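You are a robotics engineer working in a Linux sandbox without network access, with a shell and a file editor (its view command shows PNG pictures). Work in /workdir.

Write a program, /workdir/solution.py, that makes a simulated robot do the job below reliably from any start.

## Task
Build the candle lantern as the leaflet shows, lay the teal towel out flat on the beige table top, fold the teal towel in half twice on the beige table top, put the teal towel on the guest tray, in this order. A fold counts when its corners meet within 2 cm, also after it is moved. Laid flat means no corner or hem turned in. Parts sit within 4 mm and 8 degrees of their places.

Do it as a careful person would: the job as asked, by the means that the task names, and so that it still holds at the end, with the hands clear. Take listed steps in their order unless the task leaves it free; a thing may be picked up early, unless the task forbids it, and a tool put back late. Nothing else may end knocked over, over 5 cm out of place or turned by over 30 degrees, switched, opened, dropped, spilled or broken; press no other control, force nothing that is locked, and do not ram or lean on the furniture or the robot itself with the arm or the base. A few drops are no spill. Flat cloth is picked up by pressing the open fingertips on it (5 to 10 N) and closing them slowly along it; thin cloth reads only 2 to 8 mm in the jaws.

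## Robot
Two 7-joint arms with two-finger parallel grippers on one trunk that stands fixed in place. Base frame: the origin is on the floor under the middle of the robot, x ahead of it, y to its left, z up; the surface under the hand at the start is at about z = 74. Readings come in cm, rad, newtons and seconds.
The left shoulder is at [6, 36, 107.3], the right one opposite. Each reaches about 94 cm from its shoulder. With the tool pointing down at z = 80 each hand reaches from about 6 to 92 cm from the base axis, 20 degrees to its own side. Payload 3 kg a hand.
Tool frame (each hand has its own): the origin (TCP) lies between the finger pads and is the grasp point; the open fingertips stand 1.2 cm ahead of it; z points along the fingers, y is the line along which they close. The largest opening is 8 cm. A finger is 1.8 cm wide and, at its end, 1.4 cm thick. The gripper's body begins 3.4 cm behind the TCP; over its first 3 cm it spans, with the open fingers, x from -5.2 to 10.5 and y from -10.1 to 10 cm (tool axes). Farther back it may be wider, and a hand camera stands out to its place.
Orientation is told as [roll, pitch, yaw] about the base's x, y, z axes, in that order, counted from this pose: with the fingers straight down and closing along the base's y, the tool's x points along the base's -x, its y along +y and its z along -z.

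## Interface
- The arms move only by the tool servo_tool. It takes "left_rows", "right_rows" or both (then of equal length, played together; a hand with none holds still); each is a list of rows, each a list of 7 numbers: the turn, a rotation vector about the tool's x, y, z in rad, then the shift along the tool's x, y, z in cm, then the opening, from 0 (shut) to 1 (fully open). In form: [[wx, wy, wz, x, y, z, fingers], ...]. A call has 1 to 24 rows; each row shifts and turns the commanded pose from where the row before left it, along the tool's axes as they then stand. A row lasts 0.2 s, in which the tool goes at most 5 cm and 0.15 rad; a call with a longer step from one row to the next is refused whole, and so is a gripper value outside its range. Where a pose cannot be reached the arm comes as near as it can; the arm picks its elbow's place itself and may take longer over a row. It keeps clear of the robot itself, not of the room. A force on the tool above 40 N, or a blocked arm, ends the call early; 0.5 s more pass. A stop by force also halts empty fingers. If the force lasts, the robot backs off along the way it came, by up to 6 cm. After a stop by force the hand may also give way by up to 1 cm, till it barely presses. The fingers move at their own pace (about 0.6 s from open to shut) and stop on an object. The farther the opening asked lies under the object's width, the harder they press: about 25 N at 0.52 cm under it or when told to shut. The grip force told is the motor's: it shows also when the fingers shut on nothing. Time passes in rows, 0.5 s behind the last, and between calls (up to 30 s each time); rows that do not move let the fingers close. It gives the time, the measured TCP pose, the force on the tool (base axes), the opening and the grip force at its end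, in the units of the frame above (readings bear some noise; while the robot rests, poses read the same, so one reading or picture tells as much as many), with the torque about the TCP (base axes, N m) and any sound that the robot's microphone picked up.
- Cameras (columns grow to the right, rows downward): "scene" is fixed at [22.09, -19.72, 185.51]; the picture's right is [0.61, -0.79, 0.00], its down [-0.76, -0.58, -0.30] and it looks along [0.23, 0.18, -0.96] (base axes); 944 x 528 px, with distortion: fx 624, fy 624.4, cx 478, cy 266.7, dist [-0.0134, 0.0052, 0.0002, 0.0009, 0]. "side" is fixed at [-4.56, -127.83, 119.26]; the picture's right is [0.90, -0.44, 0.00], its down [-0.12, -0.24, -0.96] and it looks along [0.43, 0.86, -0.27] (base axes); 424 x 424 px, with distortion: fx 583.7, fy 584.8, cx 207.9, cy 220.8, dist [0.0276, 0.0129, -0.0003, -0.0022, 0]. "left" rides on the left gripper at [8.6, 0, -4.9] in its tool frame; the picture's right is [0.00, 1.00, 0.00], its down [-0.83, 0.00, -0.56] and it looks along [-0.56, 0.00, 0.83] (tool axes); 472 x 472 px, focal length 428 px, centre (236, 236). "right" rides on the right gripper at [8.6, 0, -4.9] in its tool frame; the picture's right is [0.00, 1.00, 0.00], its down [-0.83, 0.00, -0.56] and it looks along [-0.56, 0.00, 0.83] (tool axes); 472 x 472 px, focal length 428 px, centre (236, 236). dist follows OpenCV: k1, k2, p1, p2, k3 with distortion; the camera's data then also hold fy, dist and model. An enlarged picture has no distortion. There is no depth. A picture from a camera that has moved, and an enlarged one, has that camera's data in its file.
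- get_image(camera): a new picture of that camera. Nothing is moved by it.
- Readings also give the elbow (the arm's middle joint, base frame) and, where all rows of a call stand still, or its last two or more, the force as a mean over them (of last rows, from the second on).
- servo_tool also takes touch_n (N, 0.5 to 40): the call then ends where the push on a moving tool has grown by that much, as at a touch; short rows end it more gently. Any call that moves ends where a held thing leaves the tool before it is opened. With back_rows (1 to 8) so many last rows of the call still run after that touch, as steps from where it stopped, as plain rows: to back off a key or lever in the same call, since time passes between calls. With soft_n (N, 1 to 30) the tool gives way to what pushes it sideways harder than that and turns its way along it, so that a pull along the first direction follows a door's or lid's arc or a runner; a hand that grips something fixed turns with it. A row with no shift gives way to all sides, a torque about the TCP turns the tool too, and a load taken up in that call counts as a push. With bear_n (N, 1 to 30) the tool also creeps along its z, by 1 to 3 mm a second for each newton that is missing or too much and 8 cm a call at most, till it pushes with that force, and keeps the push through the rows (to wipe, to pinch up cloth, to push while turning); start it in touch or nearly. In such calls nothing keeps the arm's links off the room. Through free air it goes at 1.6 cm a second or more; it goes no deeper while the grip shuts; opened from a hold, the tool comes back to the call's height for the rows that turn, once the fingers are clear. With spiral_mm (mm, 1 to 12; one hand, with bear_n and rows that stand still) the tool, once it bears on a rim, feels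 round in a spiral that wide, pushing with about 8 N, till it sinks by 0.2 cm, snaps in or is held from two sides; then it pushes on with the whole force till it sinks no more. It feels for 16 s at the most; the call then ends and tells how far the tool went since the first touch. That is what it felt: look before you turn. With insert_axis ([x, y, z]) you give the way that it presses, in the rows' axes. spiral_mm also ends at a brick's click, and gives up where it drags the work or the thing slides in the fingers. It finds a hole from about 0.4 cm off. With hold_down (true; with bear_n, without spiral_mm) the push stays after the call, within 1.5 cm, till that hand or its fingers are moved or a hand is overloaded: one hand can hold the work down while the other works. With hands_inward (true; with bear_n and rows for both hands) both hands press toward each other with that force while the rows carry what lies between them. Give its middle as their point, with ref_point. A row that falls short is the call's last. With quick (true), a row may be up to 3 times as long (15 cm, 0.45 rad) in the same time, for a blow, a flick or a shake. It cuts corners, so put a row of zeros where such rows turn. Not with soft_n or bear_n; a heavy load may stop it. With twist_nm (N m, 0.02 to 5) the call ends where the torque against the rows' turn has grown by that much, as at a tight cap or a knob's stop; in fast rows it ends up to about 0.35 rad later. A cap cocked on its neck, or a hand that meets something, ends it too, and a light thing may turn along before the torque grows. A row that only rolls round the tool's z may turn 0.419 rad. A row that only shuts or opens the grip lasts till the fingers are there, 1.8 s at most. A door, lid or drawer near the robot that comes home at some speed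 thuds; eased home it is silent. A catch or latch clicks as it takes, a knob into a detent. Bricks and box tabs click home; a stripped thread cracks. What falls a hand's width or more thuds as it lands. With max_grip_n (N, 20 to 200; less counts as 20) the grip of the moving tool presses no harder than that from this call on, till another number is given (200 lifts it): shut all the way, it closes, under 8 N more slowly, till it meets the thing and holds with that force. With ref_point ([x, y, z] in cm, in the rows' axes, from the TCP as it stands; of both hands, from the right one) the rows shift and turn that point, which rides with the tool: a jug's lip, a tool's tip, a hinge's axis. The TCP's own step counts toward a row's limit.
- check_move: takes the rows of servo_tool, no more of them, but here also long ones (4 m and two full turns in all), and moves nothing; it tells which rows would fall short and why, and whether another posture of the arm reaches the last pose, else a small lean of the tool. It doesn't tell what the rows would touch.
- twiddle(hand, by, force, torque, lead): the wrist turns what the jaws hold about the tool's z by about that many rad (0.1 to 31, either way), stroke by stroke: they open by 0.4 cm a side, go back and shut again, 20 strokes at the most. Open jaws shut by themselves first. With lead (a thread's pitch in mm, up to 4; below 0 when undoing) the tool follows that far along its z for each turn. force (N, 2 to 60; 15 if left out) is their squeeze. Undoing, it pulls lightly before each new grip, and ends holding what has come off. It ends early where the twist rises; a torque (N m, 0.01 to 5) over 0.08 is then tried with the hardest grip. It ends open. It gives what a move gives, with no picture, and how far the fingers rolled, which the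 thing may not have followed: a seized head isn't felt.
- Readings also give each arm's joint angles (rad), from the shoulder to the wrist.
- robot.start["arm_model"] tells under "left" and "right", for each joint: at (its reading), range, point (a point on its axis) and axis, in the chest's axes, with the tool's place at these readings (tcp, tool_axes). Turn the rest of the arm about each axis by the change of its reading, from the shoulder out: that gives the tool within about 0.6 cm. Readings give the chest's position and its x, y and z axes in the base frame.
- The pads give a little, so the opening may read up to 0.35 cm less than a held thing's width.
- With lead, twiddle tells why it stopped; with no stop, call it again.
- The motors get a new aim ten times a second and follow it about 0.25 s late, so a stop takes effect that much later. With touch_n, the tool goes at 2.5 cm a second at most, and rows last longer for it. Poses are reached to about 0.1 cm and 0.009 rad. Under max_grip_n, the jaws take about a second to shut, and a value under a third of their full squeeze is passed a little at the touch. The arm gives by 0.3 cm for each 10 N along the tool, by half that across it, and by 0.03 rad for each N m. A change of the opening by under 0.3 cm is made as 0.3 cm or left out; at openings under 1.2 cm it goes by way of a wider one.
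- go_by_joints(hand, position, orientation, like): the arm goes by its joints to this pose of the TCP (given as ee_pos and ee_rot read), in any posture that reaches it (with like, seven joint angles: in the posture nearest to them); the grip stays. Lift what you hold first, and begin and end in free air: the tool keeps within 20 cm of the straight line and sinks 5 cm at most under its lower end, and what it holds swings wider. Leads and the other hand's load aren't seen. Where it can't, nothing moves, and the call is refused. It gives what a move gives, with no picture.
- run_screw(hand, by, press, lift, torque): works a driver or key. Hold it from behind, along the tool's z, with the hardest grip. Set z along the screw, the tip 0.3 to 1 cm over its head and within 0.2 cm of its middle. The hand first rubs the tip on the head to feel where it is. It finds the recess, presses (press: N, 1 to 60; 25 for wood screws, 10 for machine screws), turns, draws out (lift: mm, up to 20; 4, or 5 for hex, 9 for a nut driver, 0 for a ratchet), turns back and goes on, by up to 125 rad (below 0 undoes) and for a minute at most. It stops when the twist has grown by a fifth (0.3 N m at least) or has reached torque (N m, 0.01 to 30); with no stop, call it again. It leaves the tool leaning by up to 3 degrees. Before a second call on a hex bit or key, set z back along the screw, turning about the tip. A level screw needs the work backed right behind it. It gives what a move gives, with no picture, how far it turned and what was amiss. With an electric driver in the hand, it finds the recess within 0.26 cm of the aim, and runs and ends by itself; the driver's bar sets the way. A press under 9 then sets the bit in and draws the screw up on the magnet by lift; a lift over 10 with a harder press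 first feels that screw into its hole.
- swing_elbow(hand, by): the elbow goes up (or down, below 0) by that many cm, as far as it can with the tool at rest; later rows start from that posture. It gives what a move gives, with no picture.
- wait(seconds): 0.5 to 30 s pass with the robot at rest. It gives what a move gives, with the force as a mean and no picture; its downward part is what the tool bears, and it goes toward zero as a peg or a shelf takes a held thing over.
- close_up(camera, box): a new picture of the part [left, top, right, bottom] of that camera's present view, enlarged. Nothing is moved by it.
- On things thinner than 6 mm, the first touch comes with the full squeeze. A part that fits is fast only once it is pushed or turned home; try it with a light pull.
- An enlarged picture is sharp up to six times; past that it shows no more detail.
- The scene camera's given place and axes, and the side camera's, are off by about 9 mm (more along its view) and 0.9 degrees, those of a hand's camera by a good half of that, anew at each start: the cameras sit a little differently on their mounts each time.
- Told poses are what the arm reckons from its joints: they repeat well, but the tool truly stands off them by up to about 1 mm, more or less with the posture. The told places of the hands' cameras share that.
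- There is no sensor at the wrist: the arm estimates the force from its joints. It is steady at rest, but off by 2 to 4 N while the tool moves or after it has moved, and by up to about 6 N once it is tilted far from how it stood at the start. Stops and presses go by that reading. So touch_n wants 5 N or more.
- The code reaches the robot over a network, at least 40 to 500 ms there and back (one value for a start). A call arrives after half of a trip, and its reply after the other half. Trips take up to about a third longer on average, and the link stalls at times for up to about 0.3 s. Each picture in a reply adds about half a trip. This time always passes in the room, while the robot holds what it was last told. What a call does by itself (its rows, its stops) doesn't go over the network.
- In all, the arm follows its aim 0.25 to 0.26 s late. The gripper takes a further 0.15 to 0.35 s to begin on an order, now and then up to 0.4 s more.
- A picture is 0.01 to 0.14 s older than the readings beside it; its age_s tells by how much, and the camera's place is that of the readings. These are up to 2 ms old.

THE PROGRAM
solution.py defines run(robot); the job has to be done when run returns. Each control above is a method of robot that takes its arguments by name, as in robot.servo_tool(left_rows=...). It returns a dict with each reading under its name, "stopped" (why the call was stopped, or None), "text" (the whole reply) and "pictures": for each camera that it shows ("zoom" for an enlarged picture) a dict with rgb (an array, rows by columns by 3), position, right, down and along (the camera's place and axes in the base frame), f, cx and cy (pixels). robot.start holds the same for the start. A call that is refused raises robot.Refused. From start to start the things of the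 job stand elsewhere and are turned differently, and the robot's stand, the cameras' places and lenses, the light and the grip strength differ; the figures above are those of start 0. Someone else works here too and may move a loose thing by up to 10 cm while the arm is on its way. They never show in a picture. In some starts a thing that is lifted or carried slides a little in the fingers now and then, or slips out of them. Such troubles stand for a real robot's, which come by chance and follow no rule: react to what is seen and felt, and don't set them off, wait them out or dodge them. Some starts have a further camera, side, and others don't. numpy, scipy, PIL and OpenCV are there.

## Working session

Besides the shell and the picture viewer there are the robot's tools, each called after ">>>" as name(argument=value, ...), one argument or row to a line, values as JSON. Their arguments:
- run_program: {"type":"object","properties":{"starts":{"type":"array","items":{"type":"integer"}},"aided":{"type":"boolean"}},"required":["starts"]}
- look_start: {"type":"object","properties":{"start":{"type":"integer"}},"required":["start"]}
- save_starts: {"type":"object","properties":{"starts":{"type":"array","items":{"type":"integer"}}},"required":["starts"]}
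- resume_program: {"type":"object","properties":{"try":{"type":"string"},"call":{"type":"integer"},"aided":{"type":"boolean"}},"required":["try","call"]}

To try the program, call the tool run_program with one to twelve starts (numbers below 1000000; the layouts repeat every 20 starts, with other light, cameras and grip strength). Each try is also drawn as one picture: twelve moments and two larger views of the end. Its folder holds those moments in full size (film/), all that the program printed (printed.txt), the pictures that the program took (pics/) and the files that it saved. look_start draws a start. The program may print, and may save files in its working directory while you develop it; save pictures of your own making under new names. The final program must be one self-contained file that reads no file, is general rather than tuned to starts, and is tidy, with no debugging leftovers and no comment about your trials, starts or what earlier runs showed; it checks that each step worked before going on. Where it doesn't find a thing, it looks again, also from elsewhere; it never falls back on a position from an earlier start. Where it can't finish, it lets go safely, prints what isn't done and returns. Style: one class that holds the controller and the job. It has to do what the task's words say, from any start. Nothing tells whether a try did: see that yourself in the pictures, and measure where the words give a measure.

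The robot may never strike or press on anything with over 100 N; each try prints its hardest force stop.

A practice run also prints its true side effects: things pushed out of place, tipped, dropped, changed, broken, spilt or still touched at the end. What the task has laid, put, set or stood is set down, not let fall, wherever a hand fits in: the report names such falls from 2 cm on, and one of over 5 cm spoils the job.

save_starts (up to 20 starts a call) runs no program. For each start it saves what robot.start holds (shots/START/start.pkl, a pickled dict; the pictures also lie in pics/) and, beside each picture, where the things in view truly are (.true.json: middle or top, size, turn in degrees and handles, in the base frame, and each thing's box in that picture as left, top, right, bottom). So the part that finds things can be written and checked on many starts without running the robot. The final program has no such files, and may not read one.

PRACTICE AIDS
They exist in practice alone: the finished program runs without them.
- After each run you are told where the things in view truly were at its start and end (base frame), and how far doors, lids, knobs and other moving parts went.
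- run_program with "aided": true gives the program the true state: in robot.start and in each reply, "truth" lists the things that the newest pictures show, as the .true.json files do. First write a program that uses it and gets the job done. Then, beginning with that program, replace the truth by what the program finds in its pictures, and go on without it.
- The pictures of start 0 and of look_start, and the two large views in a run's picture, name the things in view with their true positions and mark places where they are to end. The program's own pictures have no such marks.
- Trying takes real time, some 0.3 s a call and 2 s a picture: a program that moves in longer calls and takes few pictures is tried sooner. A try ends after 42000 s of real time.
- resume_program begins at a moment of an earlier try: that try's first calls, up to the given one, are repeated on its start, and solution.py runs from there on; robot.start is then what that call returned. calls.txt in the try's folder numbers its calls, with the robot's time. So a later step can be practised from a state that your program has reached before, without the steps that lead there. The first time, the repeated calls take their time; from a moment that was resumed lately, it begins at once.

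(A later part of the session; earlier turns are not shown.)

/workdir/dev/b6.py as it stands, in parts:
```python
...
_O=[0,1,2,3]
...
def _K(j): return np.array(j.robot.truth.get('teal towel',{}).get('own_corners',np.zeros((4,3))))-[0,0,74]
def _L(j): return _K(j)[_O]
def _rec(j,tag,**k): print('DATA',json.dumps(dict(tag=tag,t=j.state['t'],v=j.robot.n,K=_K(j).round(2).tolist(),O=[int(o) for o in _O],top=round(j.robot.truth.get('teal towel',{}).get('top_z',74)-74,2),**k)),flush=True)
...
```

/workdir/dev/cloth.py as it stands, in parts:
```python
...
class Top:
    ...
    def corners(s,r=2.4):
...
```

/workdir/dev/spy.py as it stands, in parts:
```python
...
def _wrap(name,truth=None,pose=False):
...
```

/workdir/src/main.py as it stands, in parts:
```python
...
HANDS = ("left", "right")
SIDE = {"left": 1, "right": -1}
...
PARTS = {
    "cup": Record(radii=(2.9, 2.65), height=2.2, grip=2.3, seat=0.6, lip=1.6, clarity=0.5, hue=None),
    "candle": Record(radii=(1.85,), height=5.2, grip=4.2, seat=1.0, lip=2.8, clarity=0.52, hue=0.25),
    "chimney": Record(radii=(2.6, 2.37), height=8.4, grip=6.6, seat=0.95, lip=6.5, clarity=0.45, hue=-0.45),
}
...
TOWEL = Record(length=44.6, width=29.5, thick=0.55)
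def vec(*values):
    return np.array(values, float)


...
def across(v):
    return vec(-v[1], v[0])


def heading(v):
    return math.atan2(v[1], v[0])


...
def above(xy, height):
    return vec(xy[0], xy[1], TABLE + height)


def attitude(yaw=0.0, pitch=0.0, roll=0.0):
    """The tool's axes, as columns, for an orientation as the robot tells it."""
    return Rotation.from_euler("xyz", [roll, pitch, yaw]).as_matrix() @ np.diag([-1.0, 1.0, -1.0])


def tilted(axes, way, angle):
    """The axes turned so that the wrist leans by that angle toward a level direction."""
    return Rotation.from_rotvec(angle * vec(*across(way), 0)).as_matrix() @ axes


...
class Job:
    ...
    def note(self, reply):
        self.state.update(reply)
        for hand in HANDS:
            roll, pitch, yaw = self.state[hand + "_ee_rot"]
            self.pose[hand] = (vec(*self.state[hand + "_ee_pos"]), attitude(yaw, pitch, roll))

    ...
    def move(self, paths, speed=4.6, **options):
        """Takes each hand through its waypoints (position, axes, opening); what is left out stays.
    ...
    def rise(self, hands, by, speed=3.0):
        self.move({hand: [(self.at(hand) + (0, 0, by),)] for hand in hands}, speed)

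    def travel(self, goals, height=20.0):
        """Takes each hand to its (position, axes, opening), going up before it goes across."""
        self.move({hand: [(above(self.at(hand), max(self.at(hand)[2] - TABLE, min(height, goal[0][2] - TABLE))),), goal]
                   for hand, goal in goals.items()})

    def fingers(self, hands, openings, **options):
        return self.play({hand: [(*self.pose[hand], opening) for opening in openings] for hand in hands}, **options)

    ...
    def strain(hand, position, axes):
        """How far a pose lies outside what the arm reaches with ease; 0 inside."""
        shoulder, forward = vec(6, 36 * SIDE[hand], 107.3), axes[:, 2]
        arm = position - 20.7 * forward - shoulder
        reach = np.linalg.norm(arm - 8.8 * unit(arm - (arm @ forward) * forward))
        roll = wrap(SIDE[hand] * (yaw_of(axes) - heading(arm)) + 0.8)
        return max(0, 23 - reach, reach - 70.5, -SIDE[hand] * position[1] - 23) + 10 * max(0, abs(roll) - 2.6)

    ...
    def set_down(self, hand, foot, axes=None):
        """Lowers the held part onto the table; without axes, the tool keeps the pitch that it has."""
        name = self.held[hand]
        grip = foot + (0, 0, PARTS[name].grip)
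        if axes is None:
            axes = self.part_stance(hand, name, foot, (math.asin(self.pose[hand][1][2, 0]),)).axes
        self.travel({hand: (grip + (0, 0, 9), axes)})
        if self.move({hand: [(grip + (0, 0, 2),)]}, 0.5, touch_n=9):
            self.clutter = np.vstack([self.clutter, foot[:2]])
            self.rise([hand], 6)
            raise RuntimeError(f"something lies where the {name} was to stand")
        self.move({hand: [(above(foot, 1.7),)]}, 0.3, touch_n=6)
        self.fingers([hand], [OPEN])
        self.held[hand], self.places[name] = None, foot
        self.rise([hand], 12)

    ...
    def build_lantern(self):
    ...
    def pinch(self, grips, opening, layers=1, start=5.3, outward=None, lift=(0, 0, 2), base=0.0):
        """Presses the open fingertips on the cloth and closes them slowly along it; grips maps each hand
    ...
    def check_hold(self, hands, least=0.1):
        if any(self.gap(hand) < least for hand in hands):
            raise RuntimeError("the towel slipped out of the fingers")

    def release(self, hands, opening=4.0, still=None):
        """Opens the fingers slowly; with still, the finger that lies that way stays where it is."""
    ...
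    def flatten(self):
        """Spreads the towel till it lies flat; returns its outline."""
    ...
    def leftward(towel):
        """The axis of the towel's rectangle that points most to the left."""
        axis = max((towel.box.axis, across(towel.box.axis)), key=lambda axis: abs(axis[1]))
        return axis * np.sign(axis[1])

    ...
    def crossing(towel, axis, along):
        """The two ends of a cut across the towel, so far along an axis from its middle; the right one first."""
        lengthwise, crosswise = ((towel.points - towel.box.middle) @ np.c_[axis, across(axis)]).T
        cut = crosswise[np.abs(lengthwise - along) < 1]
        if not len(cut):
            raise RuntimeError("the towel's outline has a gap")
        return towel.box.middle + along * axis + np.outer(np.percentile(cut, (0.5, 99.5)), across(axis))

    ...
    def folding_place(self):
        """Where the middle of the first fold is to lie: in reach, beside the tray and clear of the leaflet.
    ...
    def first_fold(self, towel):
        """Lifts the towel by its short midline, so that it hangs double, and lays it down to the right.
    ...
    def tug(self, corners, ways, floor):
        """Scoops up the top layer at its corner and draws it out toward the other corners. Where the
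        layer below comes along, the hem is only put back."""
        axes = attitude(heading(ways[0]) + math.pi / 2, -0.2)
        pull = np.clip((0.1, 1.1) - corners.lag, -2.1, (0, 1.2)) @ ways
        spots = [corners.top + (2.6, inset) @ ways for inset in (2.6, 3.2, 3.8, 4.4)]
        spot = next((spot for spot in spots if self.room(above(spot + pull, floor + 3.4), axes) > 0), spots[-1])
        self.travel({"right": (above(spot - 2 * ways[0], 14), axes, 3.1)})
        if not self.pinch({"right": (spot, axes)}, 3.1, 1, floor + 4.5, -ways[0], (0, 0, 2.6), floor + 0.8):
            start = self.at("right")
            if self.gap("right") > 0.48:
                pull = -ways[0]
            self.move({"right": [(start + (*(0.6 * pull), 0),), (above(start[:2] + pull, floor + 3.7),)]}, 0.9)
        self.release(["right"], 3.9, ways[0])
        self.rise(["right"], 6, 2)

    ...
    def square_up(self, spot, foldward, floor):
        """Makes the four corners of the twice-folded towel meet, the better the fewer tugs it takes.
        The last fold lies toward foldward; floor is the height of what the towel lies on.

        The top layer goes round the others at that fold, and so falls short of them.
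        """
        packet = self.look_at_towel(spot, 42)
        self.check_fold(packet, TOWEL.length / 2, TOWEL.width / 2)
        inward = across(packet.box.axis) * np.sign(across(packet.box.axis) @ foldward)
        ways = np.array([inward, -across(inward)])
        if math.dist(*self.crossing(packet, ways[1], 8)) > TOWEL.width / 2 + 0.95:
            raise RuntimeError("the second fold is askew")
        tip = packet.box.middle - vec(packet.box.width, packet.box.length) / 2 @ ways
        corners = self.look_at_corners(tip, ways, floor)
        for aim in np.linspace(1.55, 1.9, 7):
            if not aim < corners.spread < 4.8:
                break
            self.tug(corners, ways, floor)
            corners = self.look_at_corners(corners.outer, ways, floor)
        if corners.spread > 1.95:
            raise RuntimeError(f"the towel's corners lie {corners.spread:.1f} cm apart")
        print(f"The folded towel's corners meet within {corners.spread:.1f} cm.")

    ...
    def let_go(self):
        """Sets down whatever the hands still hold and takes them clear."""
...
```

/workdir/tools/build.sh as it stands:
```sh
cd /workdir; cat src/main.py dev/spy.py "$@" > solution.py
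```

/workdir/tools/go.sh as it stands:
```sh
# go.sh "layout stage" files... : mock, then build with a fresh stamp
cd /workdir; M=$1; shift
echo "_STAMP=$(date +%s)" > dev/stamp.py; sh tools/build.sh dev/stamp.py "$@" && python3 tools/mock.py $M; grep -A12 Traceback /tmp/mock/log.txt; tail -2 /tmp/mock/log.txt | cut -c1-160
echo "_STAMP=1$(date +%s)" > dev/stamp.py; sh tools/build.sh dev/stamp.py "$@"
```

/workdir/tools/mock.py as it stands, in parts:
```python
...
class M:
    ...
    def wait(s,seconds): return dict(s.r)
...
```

```bash
cd /workdir; cat > tools/tk3.py <<'EOF'
import sys,glob,json,numpy as np
R=[]
for run in sys.argv[1:]:
  for d in sorted(glob.glob(f'runs/{run}_start*')):
    try: lines=list(open(d+'/log.txt'))
    except: continue
    for l in lines:
        if not l.startswith('DATA'): continue
        r=json.loads(l[5:]); L=np.array(r['K'])[r['O']]; tag=r['tag']
        if tag=='flat': F=L; hang=None; t=r['t']
        if tag=='hang': hang=L
        if tag=='half' and hang is not None:
            u=(L[3]-L[0])[:2]; u/=np.linalg.norm(u); W=np.c_[u,[-u[1],u[0]]]
            n=(L[1]-L[0])[:2]@W; f=(L[2]-L[3])[:2]@W
            if abs(n[1])<3.5: R.append([int(d.split('start')[1]),t,F[0,2],F[3,2],*hang[:,2],*(hang[:,1]-L[[1,1,2,2],1]),n[1],f[1]])
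R=np.array(R); np.set_printoptions(precision=1,suppress=True,linewidth=200)
print('start t zF1 zF4 | hang z L1..L4 | hang y - final y | n f'); print(R.mean(0)); print(R.std(0))
print('far'); print(R[R[:,3]>=0.5][np.argsort(R[R[:,3]>=0.5][:,3])])
print('near'); print(R[R[:,2]>=1.3])
EOF
python3 tools/tk3.py 045 046 048
```

```text
start t zF1 zF4 | hang z L1..L4 | hang y - final y | n f
[245.2 968.3   0.7   0.6   2.6   2.7   2.7   2.5   8.3  11.5  10.9   8.9   0.8   0.9]
[ 78.6 542.5   0.4   0.4   0.2   0.2   0.5   0.2   1.1   1.2   1.2   1.2   0.5   0.8]
far
[[ 159.   410.9    1.     0.5    2.3    2.6    2.5    2.1    7.8   12.    13.4   11.     0.6    0.4]
 [ 303.   800.     0.3    0.5    2.4    2.7    2.5    2.7    9.9   13.9    9.1    6.8    0.6    0.9]
 [ 329.  1000.1    0.3    0.5    2.6    3.1    2.5    2.6    9.1   13.5    9.7    7.8    0.5    0.9]
 [ 332.   548.8    1.1    0.5    2.6    2.7    2.5    2.4    8.8   11.1   12.6   10.9    0.6    0.6]
 [ 159.  1077.7    1.6    0.6    2.6    2.4    2.8    2.5    7.3   11.7   11.8    8.9    2.7    0.3]
 [ 317.  2265.8    0.6    0.6    2.3    2.7    2.8    2.4    8.9   11.9    9.1    7.8    0.5    0.7]
 [ 154.  1067.     0.3    0.6    3.     2.6    2.1    2.3   10.4   13.3    9.4    7.7    1.1    0.8]
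 [ 141.   703.7    0.5    0.6    2.7    2.7    4.7    2.4    8.4   10.6   11.5   11.1    0.9   -1.6]
 [ 311.   494.1    0.3    0.6    2.6    2.5    2.4    2.7    7.9    9.4    8.8    6.5    0.7    2.5]
 [ 168.   434.6    0.9    0.6    2.3    2.4    2.8    2.2    7.4   11.5   10.6    9.6    1.5    0.3]
 [ 311.  1108.3    0.7    0.7    2.6    2.7    2.5    2.5    8.2   10.4    8.7    7.6    0.9    1.1]
 [ 277.   820.5    0.6    0.7    2.9    2.9    2.6    2.5    7.    10.9   10.1    7.8    0.9    1. ]
 [ 154.   586.8    0.8    0.7    2.5    3.     2.3    2.1    8.5   10.6   12.     8.6    0.3    0.4]
 [ 143.   891.5    0.8    0.7    2.3    3.4    2.5    2.5    9.2   12.7   10.7    8.8   -0.3    0.6]
 [ 322.   829.     1.2    0.7    2.4    2.5    2.4    2.4    7.4   11.7   10.7    8.7    1.3    1.2]
 [ 169.   528.1    1.5    0.8    2.7    2.7    2.5    2.5    8.7   13.    12.3   10.1    0.9    0.7]
 [ 317.  1713.7    0.5    0.8    2.4    2.6    2.5    2.7    8.1   10.8    9.7    7.1    1.1    2.8]
 [ 142.   432.7    0.7    0.8    2.6    2.6    2.5    2.5    8.    12.1    9.8    7.8    0.9    0.6]
 [ 148.  1223.5    0.6    0.9    2.7    2.7    2.7    2.5    8.3   10.6   13.     9.5    1.     0.4]
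 [ 144.   742.1    0.3    0.9    2.4    2.6    2.6    2.5    9.7   11.6    9.5    8.3    0.5    0.6]
 [ 141.   411.8    0.5    1.     2.6    2.7    4.3    2.3    8.    11.5   11.9    9.3    0.9   -1. ]
 [ 166.   674.2    1.5    1.     2.3    2.6    2.6    2.3    9.    12.5   10.9    9.4    0.4    0.7]
 [ 303.   372.4    0.3    1.     2.6    2.3    2.6    2.9    7.8    9.9   10.     7.1    1.5    2.6]
 [ 145.   393.2    0.4    1.1    2.8    2.6    2.5    2.7    6.9    9.9    9.6    7.3    1.     0.8]
 [ 172.   392.5    0.8    1.1    2.6    2.3    2.6    2.7    7.2   10.9   12.     7.4    0.9    0.6]
 [ 320.   510.1    0.9    1.2    2.7    2.8    2.4    2.8    7.7   11.9   10.3    7.     1.     2.6]
 [ 313.  1115.     0.6    1.2    2.4    2.4    2.3    2.6    8.5   10.     9.8    6.8    0.8    1. ]
 [ 144.   413.6    0.7    1.2    2.4    2.3    2.5    2.8    7.4   11.5    9.6    6.4    1.     2.6]
 [ 305.   416.5    0.8    1.3    2.7    2.5    2.4    2.8    7.3   10.3   10.7    8.1    1.2    2.8]
 [ 148.   613.     0.3    1.4    2.5    2.9    2.4    2.8    9.5   11.4   10.1    8.3    1.     2.1]
 [ 313.  2049.9    1.     1.4    2.6    2.7    2.4    3.     7.3   11.4   10.7    6.9    0.7    2.6]
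 [ 304.   520.2    0.6    1.5    2.7    2.5    2.3    2.8    8.1   10.7    9.7    7.9    0.7    0.7]
 [ 332.  1534.7    0.3    1.5    2.7    2.8    2.3    2.9    9.    10.4   11.5    8.4    0.8    3. ]
 [ 199.   616.4    0.3    1.6    2.6    2.7    2.3    2.9    8.    11.9    9.9    8.1    0.5    1.6]]
near
[[ 159.  1077.7    1.6    0.6    2.6    2.4    2.8    2.5    7.3   11.7   11.8    8.9    2.7    0.3]
 [ 162.   511.5    1.5    0.3    2.9    2.4    2.2    2.4    6.2   11.    10.6    9.2    1.     1.4]
 [ 166.   674.2    1.5    1.     2.3    2.6    2.6    2.3    9.    12.5   10.9    9.4    0.4    0.7]
 [ 169.   528.1    1.5    0.8    2.7    2.7    2.5    2.5    8.7   13.    12.3   10.1    0.9    0.7]
 [ 304.  1671.7    1.3    0.3    2.6    2.5    2.6    2.2    8.6   12.7   10.9   10.3    1.     0.4]
 [ 305.  1780.5    1.3    0.3    2.4    2.4    2.7    2.3    8.6   12.3   12.6   10.7    0.8    0.4]
 [ 320.  1498.5    2.1    0.3    3.1    2.4    2.3    2.4    5.9   11.     9.1    8.     2.7    0.8]
 [ 329.  1951.     1.5    0.4    2.8    2.5    2.4    2.6    7.2   11.2   10.6    8.     2.5    0.8]]
```

```bash
cd /workdir; cp src/main.py src/main_v10.py; python3 - <<'EOF'
s=open('src/main.py').read()
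def rep(a,b):
    global s
    assert s.count(a)==1,a
    s=s.replace(a,b)
rep("""        if self.move({hand: [(grip + (0, 0, 2),)]}, 0.5, touch_n=9):
""","""        if self.move({hand: [(above(foot, PARTS[name].height + 1.5),)]}, 0.4, touch_n=9):
""")
rep('''        """Lowers the held part onto the table; without axes, the tool keeps the pitch that it has."""''',
'''        """Lowers the held part onto the table, however far it has slid in the fingers. Without axes,
        the tool keeps the pitch that it has."""''')
rep("pull = np.clip((0.1, 1.1) - corners.lag, -2.1, (0, 1.2)) @ ways","pull = np.clip((-0.7, 1.1) - corners.lag, (-2.9, -2.1), (-0.8, 1.2)) @ ways")
rep("np.linspace(1.55, 1.9, 7)","np.linspace(1.55, 1.8, 7)")
open('src/main.py','w').write(s)
EOF
cat > dev/b8.py <<'EOF'
import random as _rnd
_REAL=7000; _CAP=2400
_R=_rnd.Random()
_TAIL=[(5, 7.5, 0.7),(2, 4.6, 0.35), (0, 3, 0.2)]
_V={0:(24.3,[(26,23.3,1.2),(15,19.9,1.2),(10,13.3,1.0)],4.8),
    1:(23.4,[(26,22.6,1.2),(15,21.0,1.2),(10,13.3,1.0)],4.8),
    2:(22.9,[(26,21.7,1.2),(15,19.3,1.2),(10,13.3,1.0)],4.8),
    3:(23.0,[(26,21.0,1.2),(14,16.5,1.2),(9,12.0,1.0)],4.8),
    4:(23.3,[(24,21.5,1.2),(14,18.0,1.2),(10,13.3,1.0)],8.0),
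    5:(23.4,[(26,22.2,1.2),(15,20.0,1.2),(10,13.3,1.0)],2.2)}
def _first_fold(self, towel):
    K=_K(self); o=np.argsort(K[:,1]); b=sorted(o[:2],key=lambda i:K[i,0]); t=sorted(o[2:],key=lambda i:K[i,0]); _O[:]=[b[0],t[0],t[1],b[1]]
    _rec(self,'flat')
    outward, reach, twist = -across(self.leftward(towel)), TOWEL.width / 2 - 3.2, -0.035
    x, y = self.folding_place()
    spots = {hand: self.crossing(towel, outward, SIDE[hand] * reach).mean(0) - (0, 0.15) for hand in HANDS}
    lean = max((0.05, 0.15, 0.25), key=lambda pitch: pitch - sum(
        self.strain("left", above(xy, 2), attitude(0, pitch, 0.2)) for xy in (spots["left"], (x + reach, y))))
    roll = max((0.1, 0.2, 0.33), key=lambda roll: roll - self.strain(
        "left", above((x + reach, y + 2), 4.6), attitude(0, lean, roll)))
    pitches, rolls = {"left": lean, "right": lean - 0.35}, {"left": -roll, "right": -0.38}
    grips = {hand: (spots[hand], attitude(heading(outward) + twist, pitches[hand])) for hand in HANDS}
    def paths(points):
        return {hand: [(above((x + SIDE[hand] * reach, y + back), height),
                        tilted(attitude(twist, pitches[hand]), vec(0, 1), np.clip(rolls[hand], -most, most)))
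                       for back, height, most in points] for hand in HANDS}
    self.travel({hand: (above(xy, 18) + (0, 6 * SIDE[hand], 0), axes, 6.0) for hand, (xy, axes) in grips.items()})
    if self.pinch(grips, 6.0, start=2.0):
        raise RuntimeError("the towel's midline could not be pinched")
    order=list(_V); _R.shuffle(order); back=towel.box.middle[1] - y
    for i,v in enumerate(order):
        top,head,speed=_V[v]
        self.move(paths([(back, 12, 0), (back + 2, 25, 0.5), (30, 24.3, 1.2), (30, top, 1.2)]), 3)
        self.note(self.robot.wait(seconds=1.5)); H=_L(self)
        self.check_hold(HANDS)
        self.move(paths(head+_TAIL), speed, **({'quick':True} if speed>5 else {}))
        _rec(self,'lay',var=v,i=i,H=H.round(2).tolist(),top0=top,y=float(y)); back=8
    self.release(HANDS)
    self.rise(HANDS, 8)
    _rec(self,'half')
Job.first_fold=_first_fold; _wrap('first_fold')
def _job(j):
    j.build_lantern()
    for _ in range(int(os.environ.get('CYCLES',12))):
        towel=j.flatten()
        try: j.first_fold(towel)
        except RuntimeError as e: print('Setback:',e); j.let_go()
EOF
CYCLES=1 TRUTH=1 sh tools/go.sh "19" dev/b6.py dev/b8.py; grep -c "'lay'\|\"lay\"" /tmp/mock/log.txt; cat tools/build.sh
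```

```text
334s #204 first_fold  -> None 
END 334.39999999999986 real 12
6
cd /workdir; cat src/main.py dev/spy.py "$@" > solution.py
```

>>> run_program(
  starts=[400,401,402,403,406,408,410,412,414,416,418,419],
  aided=true,
)

```text
start 400: the program ran to its end; ended at 2401 s after 825 calls; force stops 0; side effects: none; picture: runs/049_start400/film.png
truly, at the start (base frame, cm): brass candle cup middle [47.4, 36.3, 75.1], turned 120.0 degrees; votive candle middle [33.4, 17.6, 76.7], turned 42.0 degrees; amber glass chimney middle [50.2, 21.9, 78.2], turned -113.0 degrees; teal towel middle [50.0, -12.5, 76.1], its own corners [[43.2, -10.2, 74.3], [52.0, 0.4, 75.0], [60.7, -22.1, 74.3], [38.8, -16.4, 75.2]], 27% lying open; beige table top top [63.4, -14.0, 74.0], turned -90.0 degrees; guest tray top [46.9, -48.5, 74.6], turned -90.0 degrees; guest tray middle [50.4, -48.5, 75.1], turned -90.0 degrees
truly, at the end (base frame, cm): brass candle cup middle [63.9, -48.3, 75.7], turned 165.0 degrees; votive candle middle [63.9, -48.2, 77.7], turned 42.0 degrees; amber glass chimney middle [63.9, -48.3, 79.2], turned -111.0 degrees; teal towel middle [51.4, 0.6, 74.7], its own corners [[66.4, 11.3, 75.0], [36.7, 11.6, 75.1], [36.5, 10.5, 74.3], [66.0, 10.0, 74.3]], 49% lying open; beige table top top [63.4, -14.0, 74.0], turned -90.0 degrees; guest tray top [46.9, -48.4, 74.6], turned -90.0 degrees; guest tray middle [50.4, -48.4, 75.1], turned -90.0 degrees; leaflet middle [84.0, 0.4, 87.3], turned -92.0 degrees

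start 401: the program ran to its end; ended at 2406 s after 901 calls; force stops 0; side effects: gt towel is still touched; picture: runs/049_start401/film.png
truly, at the start (base frame, cm): brass candle cup middle [36.4, 31.9, 75.1], turned 126.0 degrees; votive candle middle [48.8, 30.5, 76.7], turned -69.0 degrees; amber glass chimney middle [63.9, 37.5, 78.2], turned 77.0 degrees; teal towel middle [49.1, -7.9, 76.0], its own corners [[45.3, -1.7, 74.3], [59.5, 0.4, 74.8], [49.2, -21.9, 74.3], [38.0, -3.1, 75.2]], 29% lying open; beige table top top [63.4, -9.0, 74.0], turned -90.0 degrees; guest tray top [46.9, -43.5, 74.6], turned -90.0 degrees; leaflet middle [81.0, 9.8, 87.3], turned -75.0 degrees; guest tray middle [50.4, -43.5, 75.1], turned -90.0 degrees
truly, at the end (base frame, cm): brass candle cup middle [63.9, -43.4, 75.7], turned 127.0 degrees; votive candle middle [63.9, -43.3, 77.7], turned -68.0 degrees; amber glass chimney middle [63.9, -43.4, 79.2], turned 77.0 degrees; teal towel middle [38.7, 0.5, 75.1], its own corners [[34.7, 26.3, 74.3], [49.8, 4.0, 74.3], [34.0, -25.9, 76.4], [49.7, -9.7, 74.3]], 46% lying open; beige table top top [63.4, -9.0, 74.0], turned -90.0 degrees; guest tray top [46.9, -43.5, 74.6], turned -90.0 degrees; guest tray middle [50.4, -43.4, 75.1], turned -90.0 degrees

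start 402: the program ran to its end; ended at 2402 s after 982 calls; force stops 0; side effects: gt towel is still touched; picture: runs/049_start402/film.png
truly, at the start (base frame, cm): brass candle cup middle [40.5, 36.3, 75.1], turned -168.0 degrees; votive candle middle [52.4, 40.1, 76.7], turned -110.0 degrees; amber glass chimney middle [54.3, 27.2, 78.2], turned 126.0 degrees; teal towel middle [45.5, -5.3, 76.0], its own corners [[39.1, -2.5, 74.3], [48.8, 7.4, 74.8], [53.6, -18.0, 74.3], [35.5, -8.2, 76.0]], 29% lying open; beige table top top [58.4, -4.0, 74.0], turned -90.0 degrees; guest tray top [41.9, -38.5, 74.6], turned -90.0 degrees; guest tray middle [45.4, -38.5, 75.1], turned -90.0 degrees; leaflet middle [75.9, 7.2, 87.3], turned -103.0 degrees
truly, at the end (base frame, cm): brass candle cup middle [58.9, -38.5, 75.7], turned -166.0 degrees; votive candle middle [59.0, -38.5, 77.7], turned -64.0 degrees; amber glass chimney middle [58.9, -38.5, 79.2], turned 126.0 degrees; teal towel middle [50.7, 24.8, 80.2], its own corners [[44.2, 30.2, 99.1], [46.7, 32.4, 74.3], [58.9, 9.8, 74.3], [45.2, 11.7, 74.3]], 25% lying open; beige table top top [58.4, -4.0, 74.0], turned -90.0 degrees; guest tray top [41.9, -38.5, 74.6], turned -90.0 degrees; leaflet middle [75.9, 7.2, 87.3], turned -103.0 degrees

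start 403: the program ran to its end; ended at 2404 s after 882 calls; force stops 0; side effects: none; picture: runs/049_start403/film.png
truly, at the start (base frame, cm): brass candle cup middle [50.6, 40.7, 75.1], turned 177.0 degrees; votive candle middle [66.4, 25.8, 76.7], turned 173.0 degrees; amber glass chimney middle [48.2, 25.6, 78.2], turned -119.0 degrees; teal towel middle [63.6, -11.4, 76.0], its own corners [[57.9, -7.9, 74.3], [67.7, 1.0, 74.7], [70.8, -23.5, 74.3], [51.0, -14.4, 74.6]], 28% lying open; beige table top top [73.4, -9.0, 74.0], turned -90.0 degrees; guest tray top [56.9, -43.5, 74.6], turned -90.0 degrees; guest tray middle [60.4, -43.5, 75.1], turned -90.0 degrees; leaflet middle [85.2, 3.0, 87.3], turned -91.0 degrees
truly, at the end (base frame, cm): brass candle cup middle [73.9, -43.5, 75.7], turned 143.0 degrees; votive candle middle [73.9, -43.5, 77.7], turned 172.0 degrees; amber glass chimney middle [73.8, -43.4, 79.2], turned -119.0 degrees; teal towel middle [52.5, -0.1, 74.7], its own corners [[37.5, 9.8, 74.3], [67.2, 9.8, 74.3], [67.1, 10.7, 74.9], [37.6, 10.3, 75.5]], 50% lying open; beige table top top [73.4, -9.0, 74.0], turned -90.0 degrees; guest tray top [56.9, -43.5, 74.6], turned -90.0 degrees; guest tray middle [60.4, -43.5, 75.1], turned -90.0 degrees

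start 406: the program ran to its end; ended at 2400 s after 945 calls; force stops 0; side effects: gt towel is still touched; picture: runs/049_start406/film.png
truly, at the start (base frame, cm): brass candle cup middle [65.6, 37.3, 75.1], turned 106.0 degrees; votive candle middle [69.2, 21.6, 76.7], turned 121.0 degrees; amber glass chimney middle [48.1, 29.2, 78.2], turned 104.0 degrees; teal towel middle [63.7, 0.0, 76.1], its own corners [[60.2, 6.1, 74.3], [74.1, 8.2, 75.3], [62.6, -13.5, 74.3], [52.6, 4.2, 74.4]], 27% lying open; beige table top top [73.4, -4.0, 74.0], turned -90.0 degrees; guest tray top [56.9, -38.5, 74.6], turned -90.0 degrees; guest tray middle [60.4, -38.5, 75.1], turned -90.0 degrees; leaflet middle [87.7, 13.2, 87.3], turned -79.0 degrees
truly, at the end (base frame, cm): brass candle cup middle [74.0, -38.5, 75.7], turned 106.0 degrees; votive candle middle [74.1, -38.4, 77.7], turned 121.0 degrees; amber glass chimney middle [73.9, -38.4, 79.2], turned 105.0 degrees; teal towel middle [53.9, 0.6, 74.5], its own corners [[68.7, -21.3, 74.3], [43.0, -21.3, 75.6], [43.2, 21.0, 79.3], [67.0, 23.3, 74.4]], 93% lying open; beige table top top [73.4, -4.0, 74.0], turned -90.0 degrees; guest tray top [56.9, -38.5, 74.6], turned -90.0 degrees; guest tray middle [60.4, -38.5, 75.1], turned -90.0 degrees

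start 408: the program ran to its end; ended at 2400 s after 898 calls; force stops 0; side effects: gt towel is still touched; picture: runs/049_start408/film.png
truly, at the start (base frame, cm): brass candle cup middle [31.5, 19.7, 75.1], turned 111.0 degrees; votive candle middle [56.5, 39.4, 76.7], turned -72.0 degrees; amber glass chimney middle [45.5, 51.8, 78.2], turned -46.0 degrees; teal towel middle [45.7, 2.8, 75.9], its own corners [[39.6, 6.0, 74.3], [48.4, 15.5, 74.8], [53.3, -9.6, 74.3], [33.1, -0.5, 75.0]], 29% lying open; beige table top top [58.4, 1.0, 74.0], turned -90.0 degrees; guest tray top [41.9, -33.5, 74.6], turned -90.0 degrees; guest tray middle [45.4, -33.5, 75.1], turned -90.0 degrees; leaflet middle [77.2, 6.5, 87.3], turned -101.0 degrees
truly, at the end (base frame, cm): brass candle cup middle [58.9, -33.5, 75.7], turned 110.0 degrees; votive candle middle [59.0, -33.5, 77.7], turned -73.0 degrees; amber glass chimney middle [58.9, -33.5, 79.2], turned -43.0 degrees; teal towel middle [63.5, 7.8, 90.5], its own corners [[63.8, -14.8, 101.7], [63.7, -13.9, 75.4], [64.1, 30.1, 79.8], [65.2, 29.7, 100.5]], 12% lying open; beige table top top [58.4, 1.0, 74.0], turned -90.0 degrees; guest tray top [41.9, -33.5, 74.6], turned -90.0 degrees; leaflet middle [77.2, 6.5, 87.3], turned -101.0 degrees; guest tray middle [45.4, -33.5, 75.1], turned -90.0 degrees

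start 410: the program ran to its end; ended at 2400 s after 965 calls; force stops 0; side effects: none; picture: runs/049_start410/film.png
truly, at the start (base frame, cm): brass candle cup middle [50.5, 28.9, 75.1], turned -127.0 degrees; votive candle middle [41.0, 12.2, 76.7], turned 88.0 degrees; amber glass chimney middle [61.8, 31.3, 78.2], turned 113.0 degrees; teal towel middle [63.0, -11.5, 76.0], its own corners [[57.1, -7.6, 74.3], [67.6, 0.5, 74.9], [69.2, -24.4, 74.3], [50.4, -13.1, 75.1]], 28% lying open; beige table top top [68.4, -14.0, 74.0], turned -90.0 degrees; guest tray top [51.9, -48.5, 74.6], turned -90.0 degrees; leaflet middle [84.4, -2.3, 87.3], turned -86.0 degrees; guest tray middle [55.4, -48.5, 75.1], turned -90.0 degrees
truly, at the end (base frame, cm): brass candle cup middle [69.1, -48.8, 75.7], turned -127.0 degrees; votive candle middle [69.1, -48.9, 77.7], turned 95.0 degrees; amber glass chimney middle [69.1, -49.0, 79.2], turned 112.0 degrees; teal towel middle [43.8, 2.3, 74.7], its own corners [[60.7, 9.9, 74.3], [38.2, 28.2, 74.3], [57.0, -6.6, 74.3], [36.3, -23.4, 76.8]], 60% lying open; beige table top top [68.4, -14.0, 74.0], turned -90.0 degrees; guest tray top [52.0, -48.7, 74.6], turned -90.0 degrees; leaflet middle [84.4, -2.3, 87.3], turned -86.0 degrees; guest tray middle [55.5, -48.7, 75.1], turned -90.0 degrees

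start 412: the program ran to its end; ended at 2401 s after 934 calls; force stops 1, the hardest at 40 N; side effects: gt towel is still touched; picture: runs/049_start412/film.png
truly, at the start (base frame, cm): brass candle cup middle [50.3, 28.3, 75.1], turned -128.0 degrees; votive candle middle [53.5, 47.1, 76.7], turned 121.0 degrees; amber glass chimney middle [62.3, 39.9, 78.2], turned 136.0 degrees; teal towel middle [60.5, -1.6, 76.0], its own corners [[54.4, 1.8, 74.3], [64.3, 10.9, 74.8], [69.2, -14.7, 74.3], [48.2, -5.3, 74.6]], 30% lying open; beige table top top [68.4, -4.0, 74.0], turned -90.0 degrees; guest tray top [51.9, -38.5, 74.6], turned -90.0 degrees; leaflet middle [86.6, -6.3, 87.3], turned -84.0 degrees; guest tray middle [55.4, -38.5, 75.1], turned -90.0 degrees
truly, at the end (base frame, cm): brass candle cup middle [68.7, -38.4, 75.7], turned -128.0 degrees; votive candle middle [68.7, -38.3, 77.7], turned 144.0 degrees; amber glass chimney middle [68.8, -38.4, 79.2], turned 135.0 degrees; teal towel middle [58.3, 20.8, 91.9], its own corners [[53.6, 21.8, 74.8], [55.4, 20.2, 74.3], [52.6, 26.6, 94.5], [56.0, 27.9, 110.5]], 16% lying open; beige table top top [68.4, -4.0, 74.0], turned -90.0 degrees; guest tray top [51.7, -38.5, 74.6], turned -90.0 degrees; leaflet middle [86.6, -6.3, 87.3], turned -84.0 degrees; guest tray middle [55.3, -38.5, 75.1], turned -90.0 degrees

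start 414: the program ran to its end; ended at 2401 s after 922 calls; force stops 0; side effects: gt towel is still touched; picture: runs/049_start414/film.png
truly, at the start (base frame, cm): brass candle cup middle [54.2, 28.6, 75.1], turned -85.0 degrees; votive candle middle [71.6, 33.5, 76.7], turned 105.0 degrees; amber glass chimney middle [69.9, 23.5, 78.2], turned -22.0 degrees; teal towel middle [70.1, -18.7, 76.0], its own corners [[66.2, -13.2, 74.3], [80.2, -9.8, 75.0], [71.9, -34.5, 74.3], [56.8, -17.1, 77.0]], 30% lying open; beige table top top [78.4, -14.0, 74.0], turned -90.0 degrees; guest tray top [61.9, -48.5, 74.6], turned -90.0 degrees; guest tray middle [65.4, -48.5, 75.1], turned -90.0 degrees
truly, at the end (base frame, cm): brass candle cup middle [78.8, -47.7, 75.7], turned -66.0 degrees; votive candle middle [78.8, -47.7, 77.7], turned -163.0 degrees; amber glass chimney middle [78.8, -47.7, 79.2], turned -21.0 degrees; teal towel middle [63.1, -6.0, 76.5], its own corners [[61.0, -22.3, 74.3], [66.0, -14.6, 77.2], [54.4, -11.6, 83.9], [60.6, 8.8, 75.4]], 27% lying open; beige table top top [78.4, -14.0, 74.0], turned -90.0 degrees; guest tray top [61.6, -47.7, 74.6], turned -90.0 degrees; leaflet middle [96.0, -10.1, 87.3], turned -90.0 degrees; guest tray middle [65.2, -47.7, 75.1], turned -90.0 degrees

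start 416: the program ran to its end; ended at 2402 s after 923 calls; force stops 1, the hardest at 40 N; side effects: gt towel is still touched; picture: runs/049_start416/film.png
truly, at the start (base frame, cm): brass candle cup middle [41.3, 46.2, 75.1], turned 93.0 degrees; votive candle middle [58.3, 35.6, 76.7], turned -162.0 degrees; amber glass chimney middle [39.0, 28.6, 78.2], turned -161.0 degrees; teal towel middle [64.4, -5.8, 76.1], its own corners [[58.0, -3.8, 74.3], [65.6, 7.1, 75.2], [75.4, -17.2, 74.3], [53.6, -10.0, 75.3]], 28% lying open; beige table top top [68.4, -4.0, 74.0], turned -90.0 degrees; guest tray top [51.9, -38.5, 74.6], turned -90.0 degrees; guest tray middle [55.4, -38.5, 75.1], turned -90.0 degrees; leaflet middle [87.6, 14.5, 87.3], turned -84.0 degrees
truly, at the end (base frame, cm): brass candle cup middle [68.5, -37.7, 75.7], turned 98.0 degrees; votive candle middle [68.5, -37.6, 77.7], turned -158.0 degrees; amber glass chimney middle [68.5, -37.6, 79.2], turned -163.0 degrees; teal towel middle [51.2, -14.4, 104.0], its own corners [[52.4, -12.7, 128.4], [58.4, -17.2, 105.3], [49.4, -17.5, 78.7], [46.0, -19.3, 89.1]], 11% lying open; guest tray top [51.5, -38.1, 74.6], turned -89.0 degrees; guest tray middle [55.1, -38.0, 75.1], turned -89.0 degrees

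start 418: the program ran to its end; ended at 2401 s after 851 calls; force stops 0; side effects: gt towel is still touched; picture: runs/049_start418/film.png
truly, at the start (base frame, cm): brass candle cup middle [45.7, 14.0, 75.1], turned 26.0 degrees; votive candle middle [77.5, 14.0, 76.7], turned 110.0 degrees; amber glass chimney middle [68.1, 30.9, 78.2], turned -30.0 degrees; teal towel middle [64.9, -14.2, 76.1], its own corners [[61.0, -8.5, 74.3], [74.8, -5.3, 75.4], [67.1, -28.9, 74.3], [53.9, -10.4, 75.0]], 28% lying open; beige table top top [73.4, -14.0, 74.0], turned -90.0 degrees; guest tray top [56.9, -48.5, 74.6], turned -90.0 degrees; guest tray middle [60.4, -48.5, 75.1], turned -90.0 degrees
truly, at the end (base frame, cm): brass candle cup middle [74.1, -48.6, 75.7], turned 31.0 degrees; votive candle middle [74.1, -48.7, 77.7], turned 116.0 degrees; amber glass chimney middle [74.2, -48.6, 79.2], turned -30.0 degrees; teal towel middle [55.1, 0.4, 74.4], its own corners [[43.6, 20.0, 78.2], [68.9, 22.5, 74.8], [67.2, -21.8, 74.3], [44.0, -21.3, 76.8]], 92% lying open; beige table top top [73.4, -14.0, 74.0], turned -90.0 degrees; guest tray top [56.9, -48.6, 74.6], turned -90.0 degrees; guest tray middle [60.5, -48.6, 75.1], turned -90.0 degrees

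start 419: the program ran to its end; ended at 2400 s after 903 calls; force stops 0; side effects: none; picture: runs/049_start419/film.png
truly, at the start (base frame, cm): brass candle cup middle [56.5, 21.8, 75.1], turned -158.0 degrees; votive candle middle [41.8, 36.7, 76.7], turned 57.0 degrees; amber glass chimney middle [40.6, 22.6, 78.2], turned -159.0 degrees; teal towel middle [54.9, -3.3, 76.2], its own corners [[48.2, -1.8, 74.3], [55.8, 9.7, 75.1], [65.3, -12.2, 74.3], [44.4, -7.7, 75.3]], 27% lying open; beige table top top [63.4, -9.0, 74.0], turned -90.0 degrees; guest tray top [46.9, -43.5, 74.6], turned -90.0 degrees; leaflet middle [77.7, -0.1, 87.3], turned -102.0 degrees; guest tray middle [50.4, -43.5, 75.1], turned -90.0 degrees
truly, at the end (base frame, cm): brass candle cup middle [64.0, -43.7, 75.7], turned -159.0 degrees; votive candle middle [64.0, -43.8, 77.7], turned 10.0 degrees; amber glass chimney middle [63.9, -43.8, 79.2], turned -165.0 degrees; teal towel middle [44.8, 2.5, 74.7], its own corners [[29.9, 13.1, 75.6], [59.5, 13.0, 75.1], [59.7, 12.6, 74.6], [30.1, 12.2, 74.8]], 51% lying open; beige table top top [63.4, -9.0, 74.0], turned -90.0 degrees; guest tray top [46.9, -43.6, 74.6], turned -90.0 degrees; leaflet middle [77.7, -0.1, 87.3], turned -102.0 degrees; guest tray middle [50.4, -43.6, 75.1], turned -90.0 degrees
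```

```bash
cd /workdir; cat > tools/tl.py <<'EOF'
import sys,glob,json,numpy as np
np.set_printoptions(precision=2,suppress=True,linewidth=200)
R=[]
for run in sys.argv[1:]:
  for d in sorted(glob.glob(f'runs/{run}_start*')):
    s=''
    for l in open(d+'/log.txt'):
        if not l.startswith('DATA'): continue
        r=json.loads(l[5:]); L=np.array(r['K'])[r['O']]; tag=r['tag']
        if tag=='flat':
            if 'N' in s or 'F' in s: print(s)
            F=L; s=f"{d[-3:]} t{r['t']:.0f} z{F[0,2]:.1f} {F[3,2]:.1f}:"
        if tag=='lay':
            H=np.array(r['H']); u=(L[2]-L[1])[:2]; u/=np.linalg.norm(u); W=np.c_[u,[-u[1],u[0]]]
            n=(L[1]-L[0])[:2]@W; f=(L[2]-L[3])[:2]@W
            tn=n[1]>1.9 and n[0]<-0.8; tf=f[1]>1.9 and f[0]>0.8
            s+=f" v{r['var']}"+('N' if tn else '')+('F' if tf else '')
            R.append([r['var'],r['i'],tn,tf,*n,*f,F[0,2],F[3,2],H[0,2]-r['top0']+24.3,H[3,2]-r['top0']+24.3,L[1,1]-r['y'],L[2,1]-r['y']])
    if 'N' in s or 'F' in s: print(s)
R=np.array(R,float)
for v in np.unique(R[:,0]):
    m=R[R[:,0]==v]; ok=m[(m[:,2]==0)&(m[:,3]==0)&(np.abs(m[:,4:8]).max(1)<2.5)]
    print(int(v),len(m),'tucks',m[:,2:4].sum(0),'other',len(m)-len(ok)-((m[:,2]+m[:,3])>0).sum(),'n f',ok[:,4:8].mean(0),'sd',ok[:,4:8].std(0),'end',ok[:,12:14].mean(0))
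for i in range(6):
    m=R[R[:,1]==i]; ok=m[(m[:,2]==0)&(m[:,3]==0)&(np.abs(m[:,4:8]).max(1)<2.5)]; print('i',i,len(m),m[:,2:4].sum(0),ok[:,4:8].mean(0),m[:,10:12].mean(0))
EOF
python3 tools/tl.py 049; grep -h "^Setback" runs/049_*/log.txt | cut -c1-70 | sed -E 's/row [0-9]+/row/' | sort | uniq -c | sort -rn
```

```text
414 t893 z0.3 1.4: v3 v1 v5F v0F v4F v2
414 t1956 z1.3 2.1: v3F v2F v0F v4F v1F v5F
0 67 tucks [0. 2.] other 2 n f [-0.05  0.73 -0.19  0.73] sd [0.35 0.28 0.34 0.31] end [20.57 20.48]
1 67 tucks [0. 1.] other 2 n f [-0.05  0.6  -0.2   0.63] sd [0.33 0.22 0.33 0.29] end [20.38 20.29]
2 66 tucks [0. 1.] other 3 n f [-0.07  0.73 -0.12  0.84] sd [0.34 0.25 0.35 0.37] end [20.55 20.54]
3 67 tucks [0. 1.] other 3 n f [-0.07  1.16 -0.13  1.15] sd [0.35 0.36 0.37 0.35] end [20.69 20.65]
4 67 tucks [0. 2.] other 3 n f [-0.07  0.75 -0.18  0.84] sd [0.33 0.27 0.32 0.39] end [20.53 20.47]
5 66 tucks [0. 2.] other 2 n f [-0.05  0.65 -0.16  0.72] sd [0.34 0.18 0.34 0.3 ] end [20.46 20.44]
i 0 67 [0. 1.] [-0.    0.72 -0.1   0.72] [2.71 2.56]
i 1 67 [0. 1.] [-0.07  0.75 -0.18  0.84] [2.46 2.39]
i 2 67 [0. 2.] [-0.05  0.74 -0.2   0.76] [2.41 2.36]
i 3 67 [0. 2.] [-0.09  0.8  -0.18  0.88] [2.35 2.38]
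i 4 66 [0. 2.] [-0.09  0.79 -0.18  0.85] [2.33 2.37]
i 5 66 [0. 1.] [-0.05  0.83 -0.17  0.86] [2.3  2.38]
      3 Setback: stopped in row (left hand): the arm was blocked (forearm o
      2 Setback: stopped in row (right hand): the held thing left the tool; 
      2 Setback: stopped in row (left hand): the held thing left the tool; 
      1 Setback: the towel's hanging end was not found
      1 Setback: the towel slipped out of the fingers
      1 Setback: the towel lies out of reach
      1 Setback: the cup does not stand in its seat
      1 Setback: the chimney is no longer where it was
      1 Setback: the chimney does not stand in its seat
      1 Setback: stopped in row (right hand): the held thing left the tool;
      1 Setback: stopped in row (right hand): the arm was blocked (arm near 
      1 Setback: stopped in row (left hand): the held thing left the tool; t
      1 Setback: stopped in row (left hand): the arm was blocked (forearm on
```

```bash
cd /workdir; cat >> tools/tl.py <<'EOF'
m=R[R[:,1]==0]
print('near'); print(m[m[:,8]>=1.2][:,[0,2,8,10,4,5]])
print('far'); print(m[m[:,9]>=0.8][:,[0,3,9,11,6,7]])
print('other'); print(R[(R[:,2]+R[:,3]==0)&(np.abs(R[:,4:8]).max(1)>=2.5)][:,[0,1,4,5,6,7,8,9]])
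EOF
python3 tools/tl.py 049 | sed -n '/^near/,$p'; grep -l "forearm on\|does not stand\|near the robot" runs/049_*/log.txt
```

```text
near
[[ 1.    0.    1.4   2.6  -0.1   0.2 ]
 [ 1.    0.    1.3   2.4   0.2   0.6 ]
 [ 5.    0.    1.4   2.7  -0.1   0.7 ]
 [ 5.    0.    1.5   4.3   1.81  4.72]
 [ 3.    0.    1.3   2.4   0.08  0.9 ]
 [ 4.    0.    1.3   2.4  -0.49  0.61]
 [ 4.    0.    1.2   2.7  -0.28  0.81]
 [ 1.    0.    1.5   2.6  -0.11  0.8 ]]
far
[[ 0.    0.    1.2   3.    0.29  0.8 ]
 [ 3.    0.    1.2   2.4   0.59  1.  ]
 [ 0.    0.    1.2   2.6  -0.07  1.3 ]
 [ 2.    0.    1.1   2.8   0.3   1.3 ]
 [ 4.    0.    0.9   2.5   0.08  0.7 ]
 [ 3.    0.    0.8   2.5  -0.31  1.1 ]
 [ 3.    0.    1.4   2.6   0.09  0.9 ]
 [ 3.    1.    2.1   3.1   1.86  2.33]
 [ 5.    0.    0.8   2.2   2.11  0.02]]
other
[[ 5.    0.    1.81  4.72  1.87  0.4   1.5   0.5 ]
 [ 3.    1.    1.95  4.81  1.82  0.88  1.5   0.5 ]
 [ 2.    2.    2.11  5.09  2.48  0.3   1.5   0.5 ]
 [ 4.    3.    2.39  5.36  2.66  0.56  1.5   0.5 ]
 [ 1.    4.    2.43  6.16  2.86  0.68  1.5   0.5 ]
 [ 0.    5.    2.5   5.51  3.21  0.06  1.5   0.5 ]
 [ 3.    3.   -0.71  4.47 -0.54  5.18  0.3   0.3 ]
 [ 2.    4.   -0.61  4.51 -0.58  0.81  0.3   0.3 ]
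 [ 4.    5.   -0.56  4.31 -0.29  1.2   0.3   0.3 ]
 [ 5.    0.    1.77  5.11  2.11  0.02  0.8   0.8 ]
 [ 1.    1.    1.89  5.12  2.2   0.12  0.8   0.8 ]
 [ 4.    2.    2.1   5.42  2.42 -0.07  0.8   0.8 ]
 [ 2.    3.    1.94  4.91  2.31  0.02  0.8   0.8 ]
 [ 3.    4.    1.97  4.99  2.29  0.2   0.8   0.8 ]
 [ 0.    5.    2.17  5.2   2.52 -0.09  0.8   0.8 ]]
runs/049_start402/log.txt
runs/049_start406/log.txt
runs/049_start414/log.txt
runs/049_start416/log.txt
runs/049_start418/log.txt
runs/049_start419/log.txt
```

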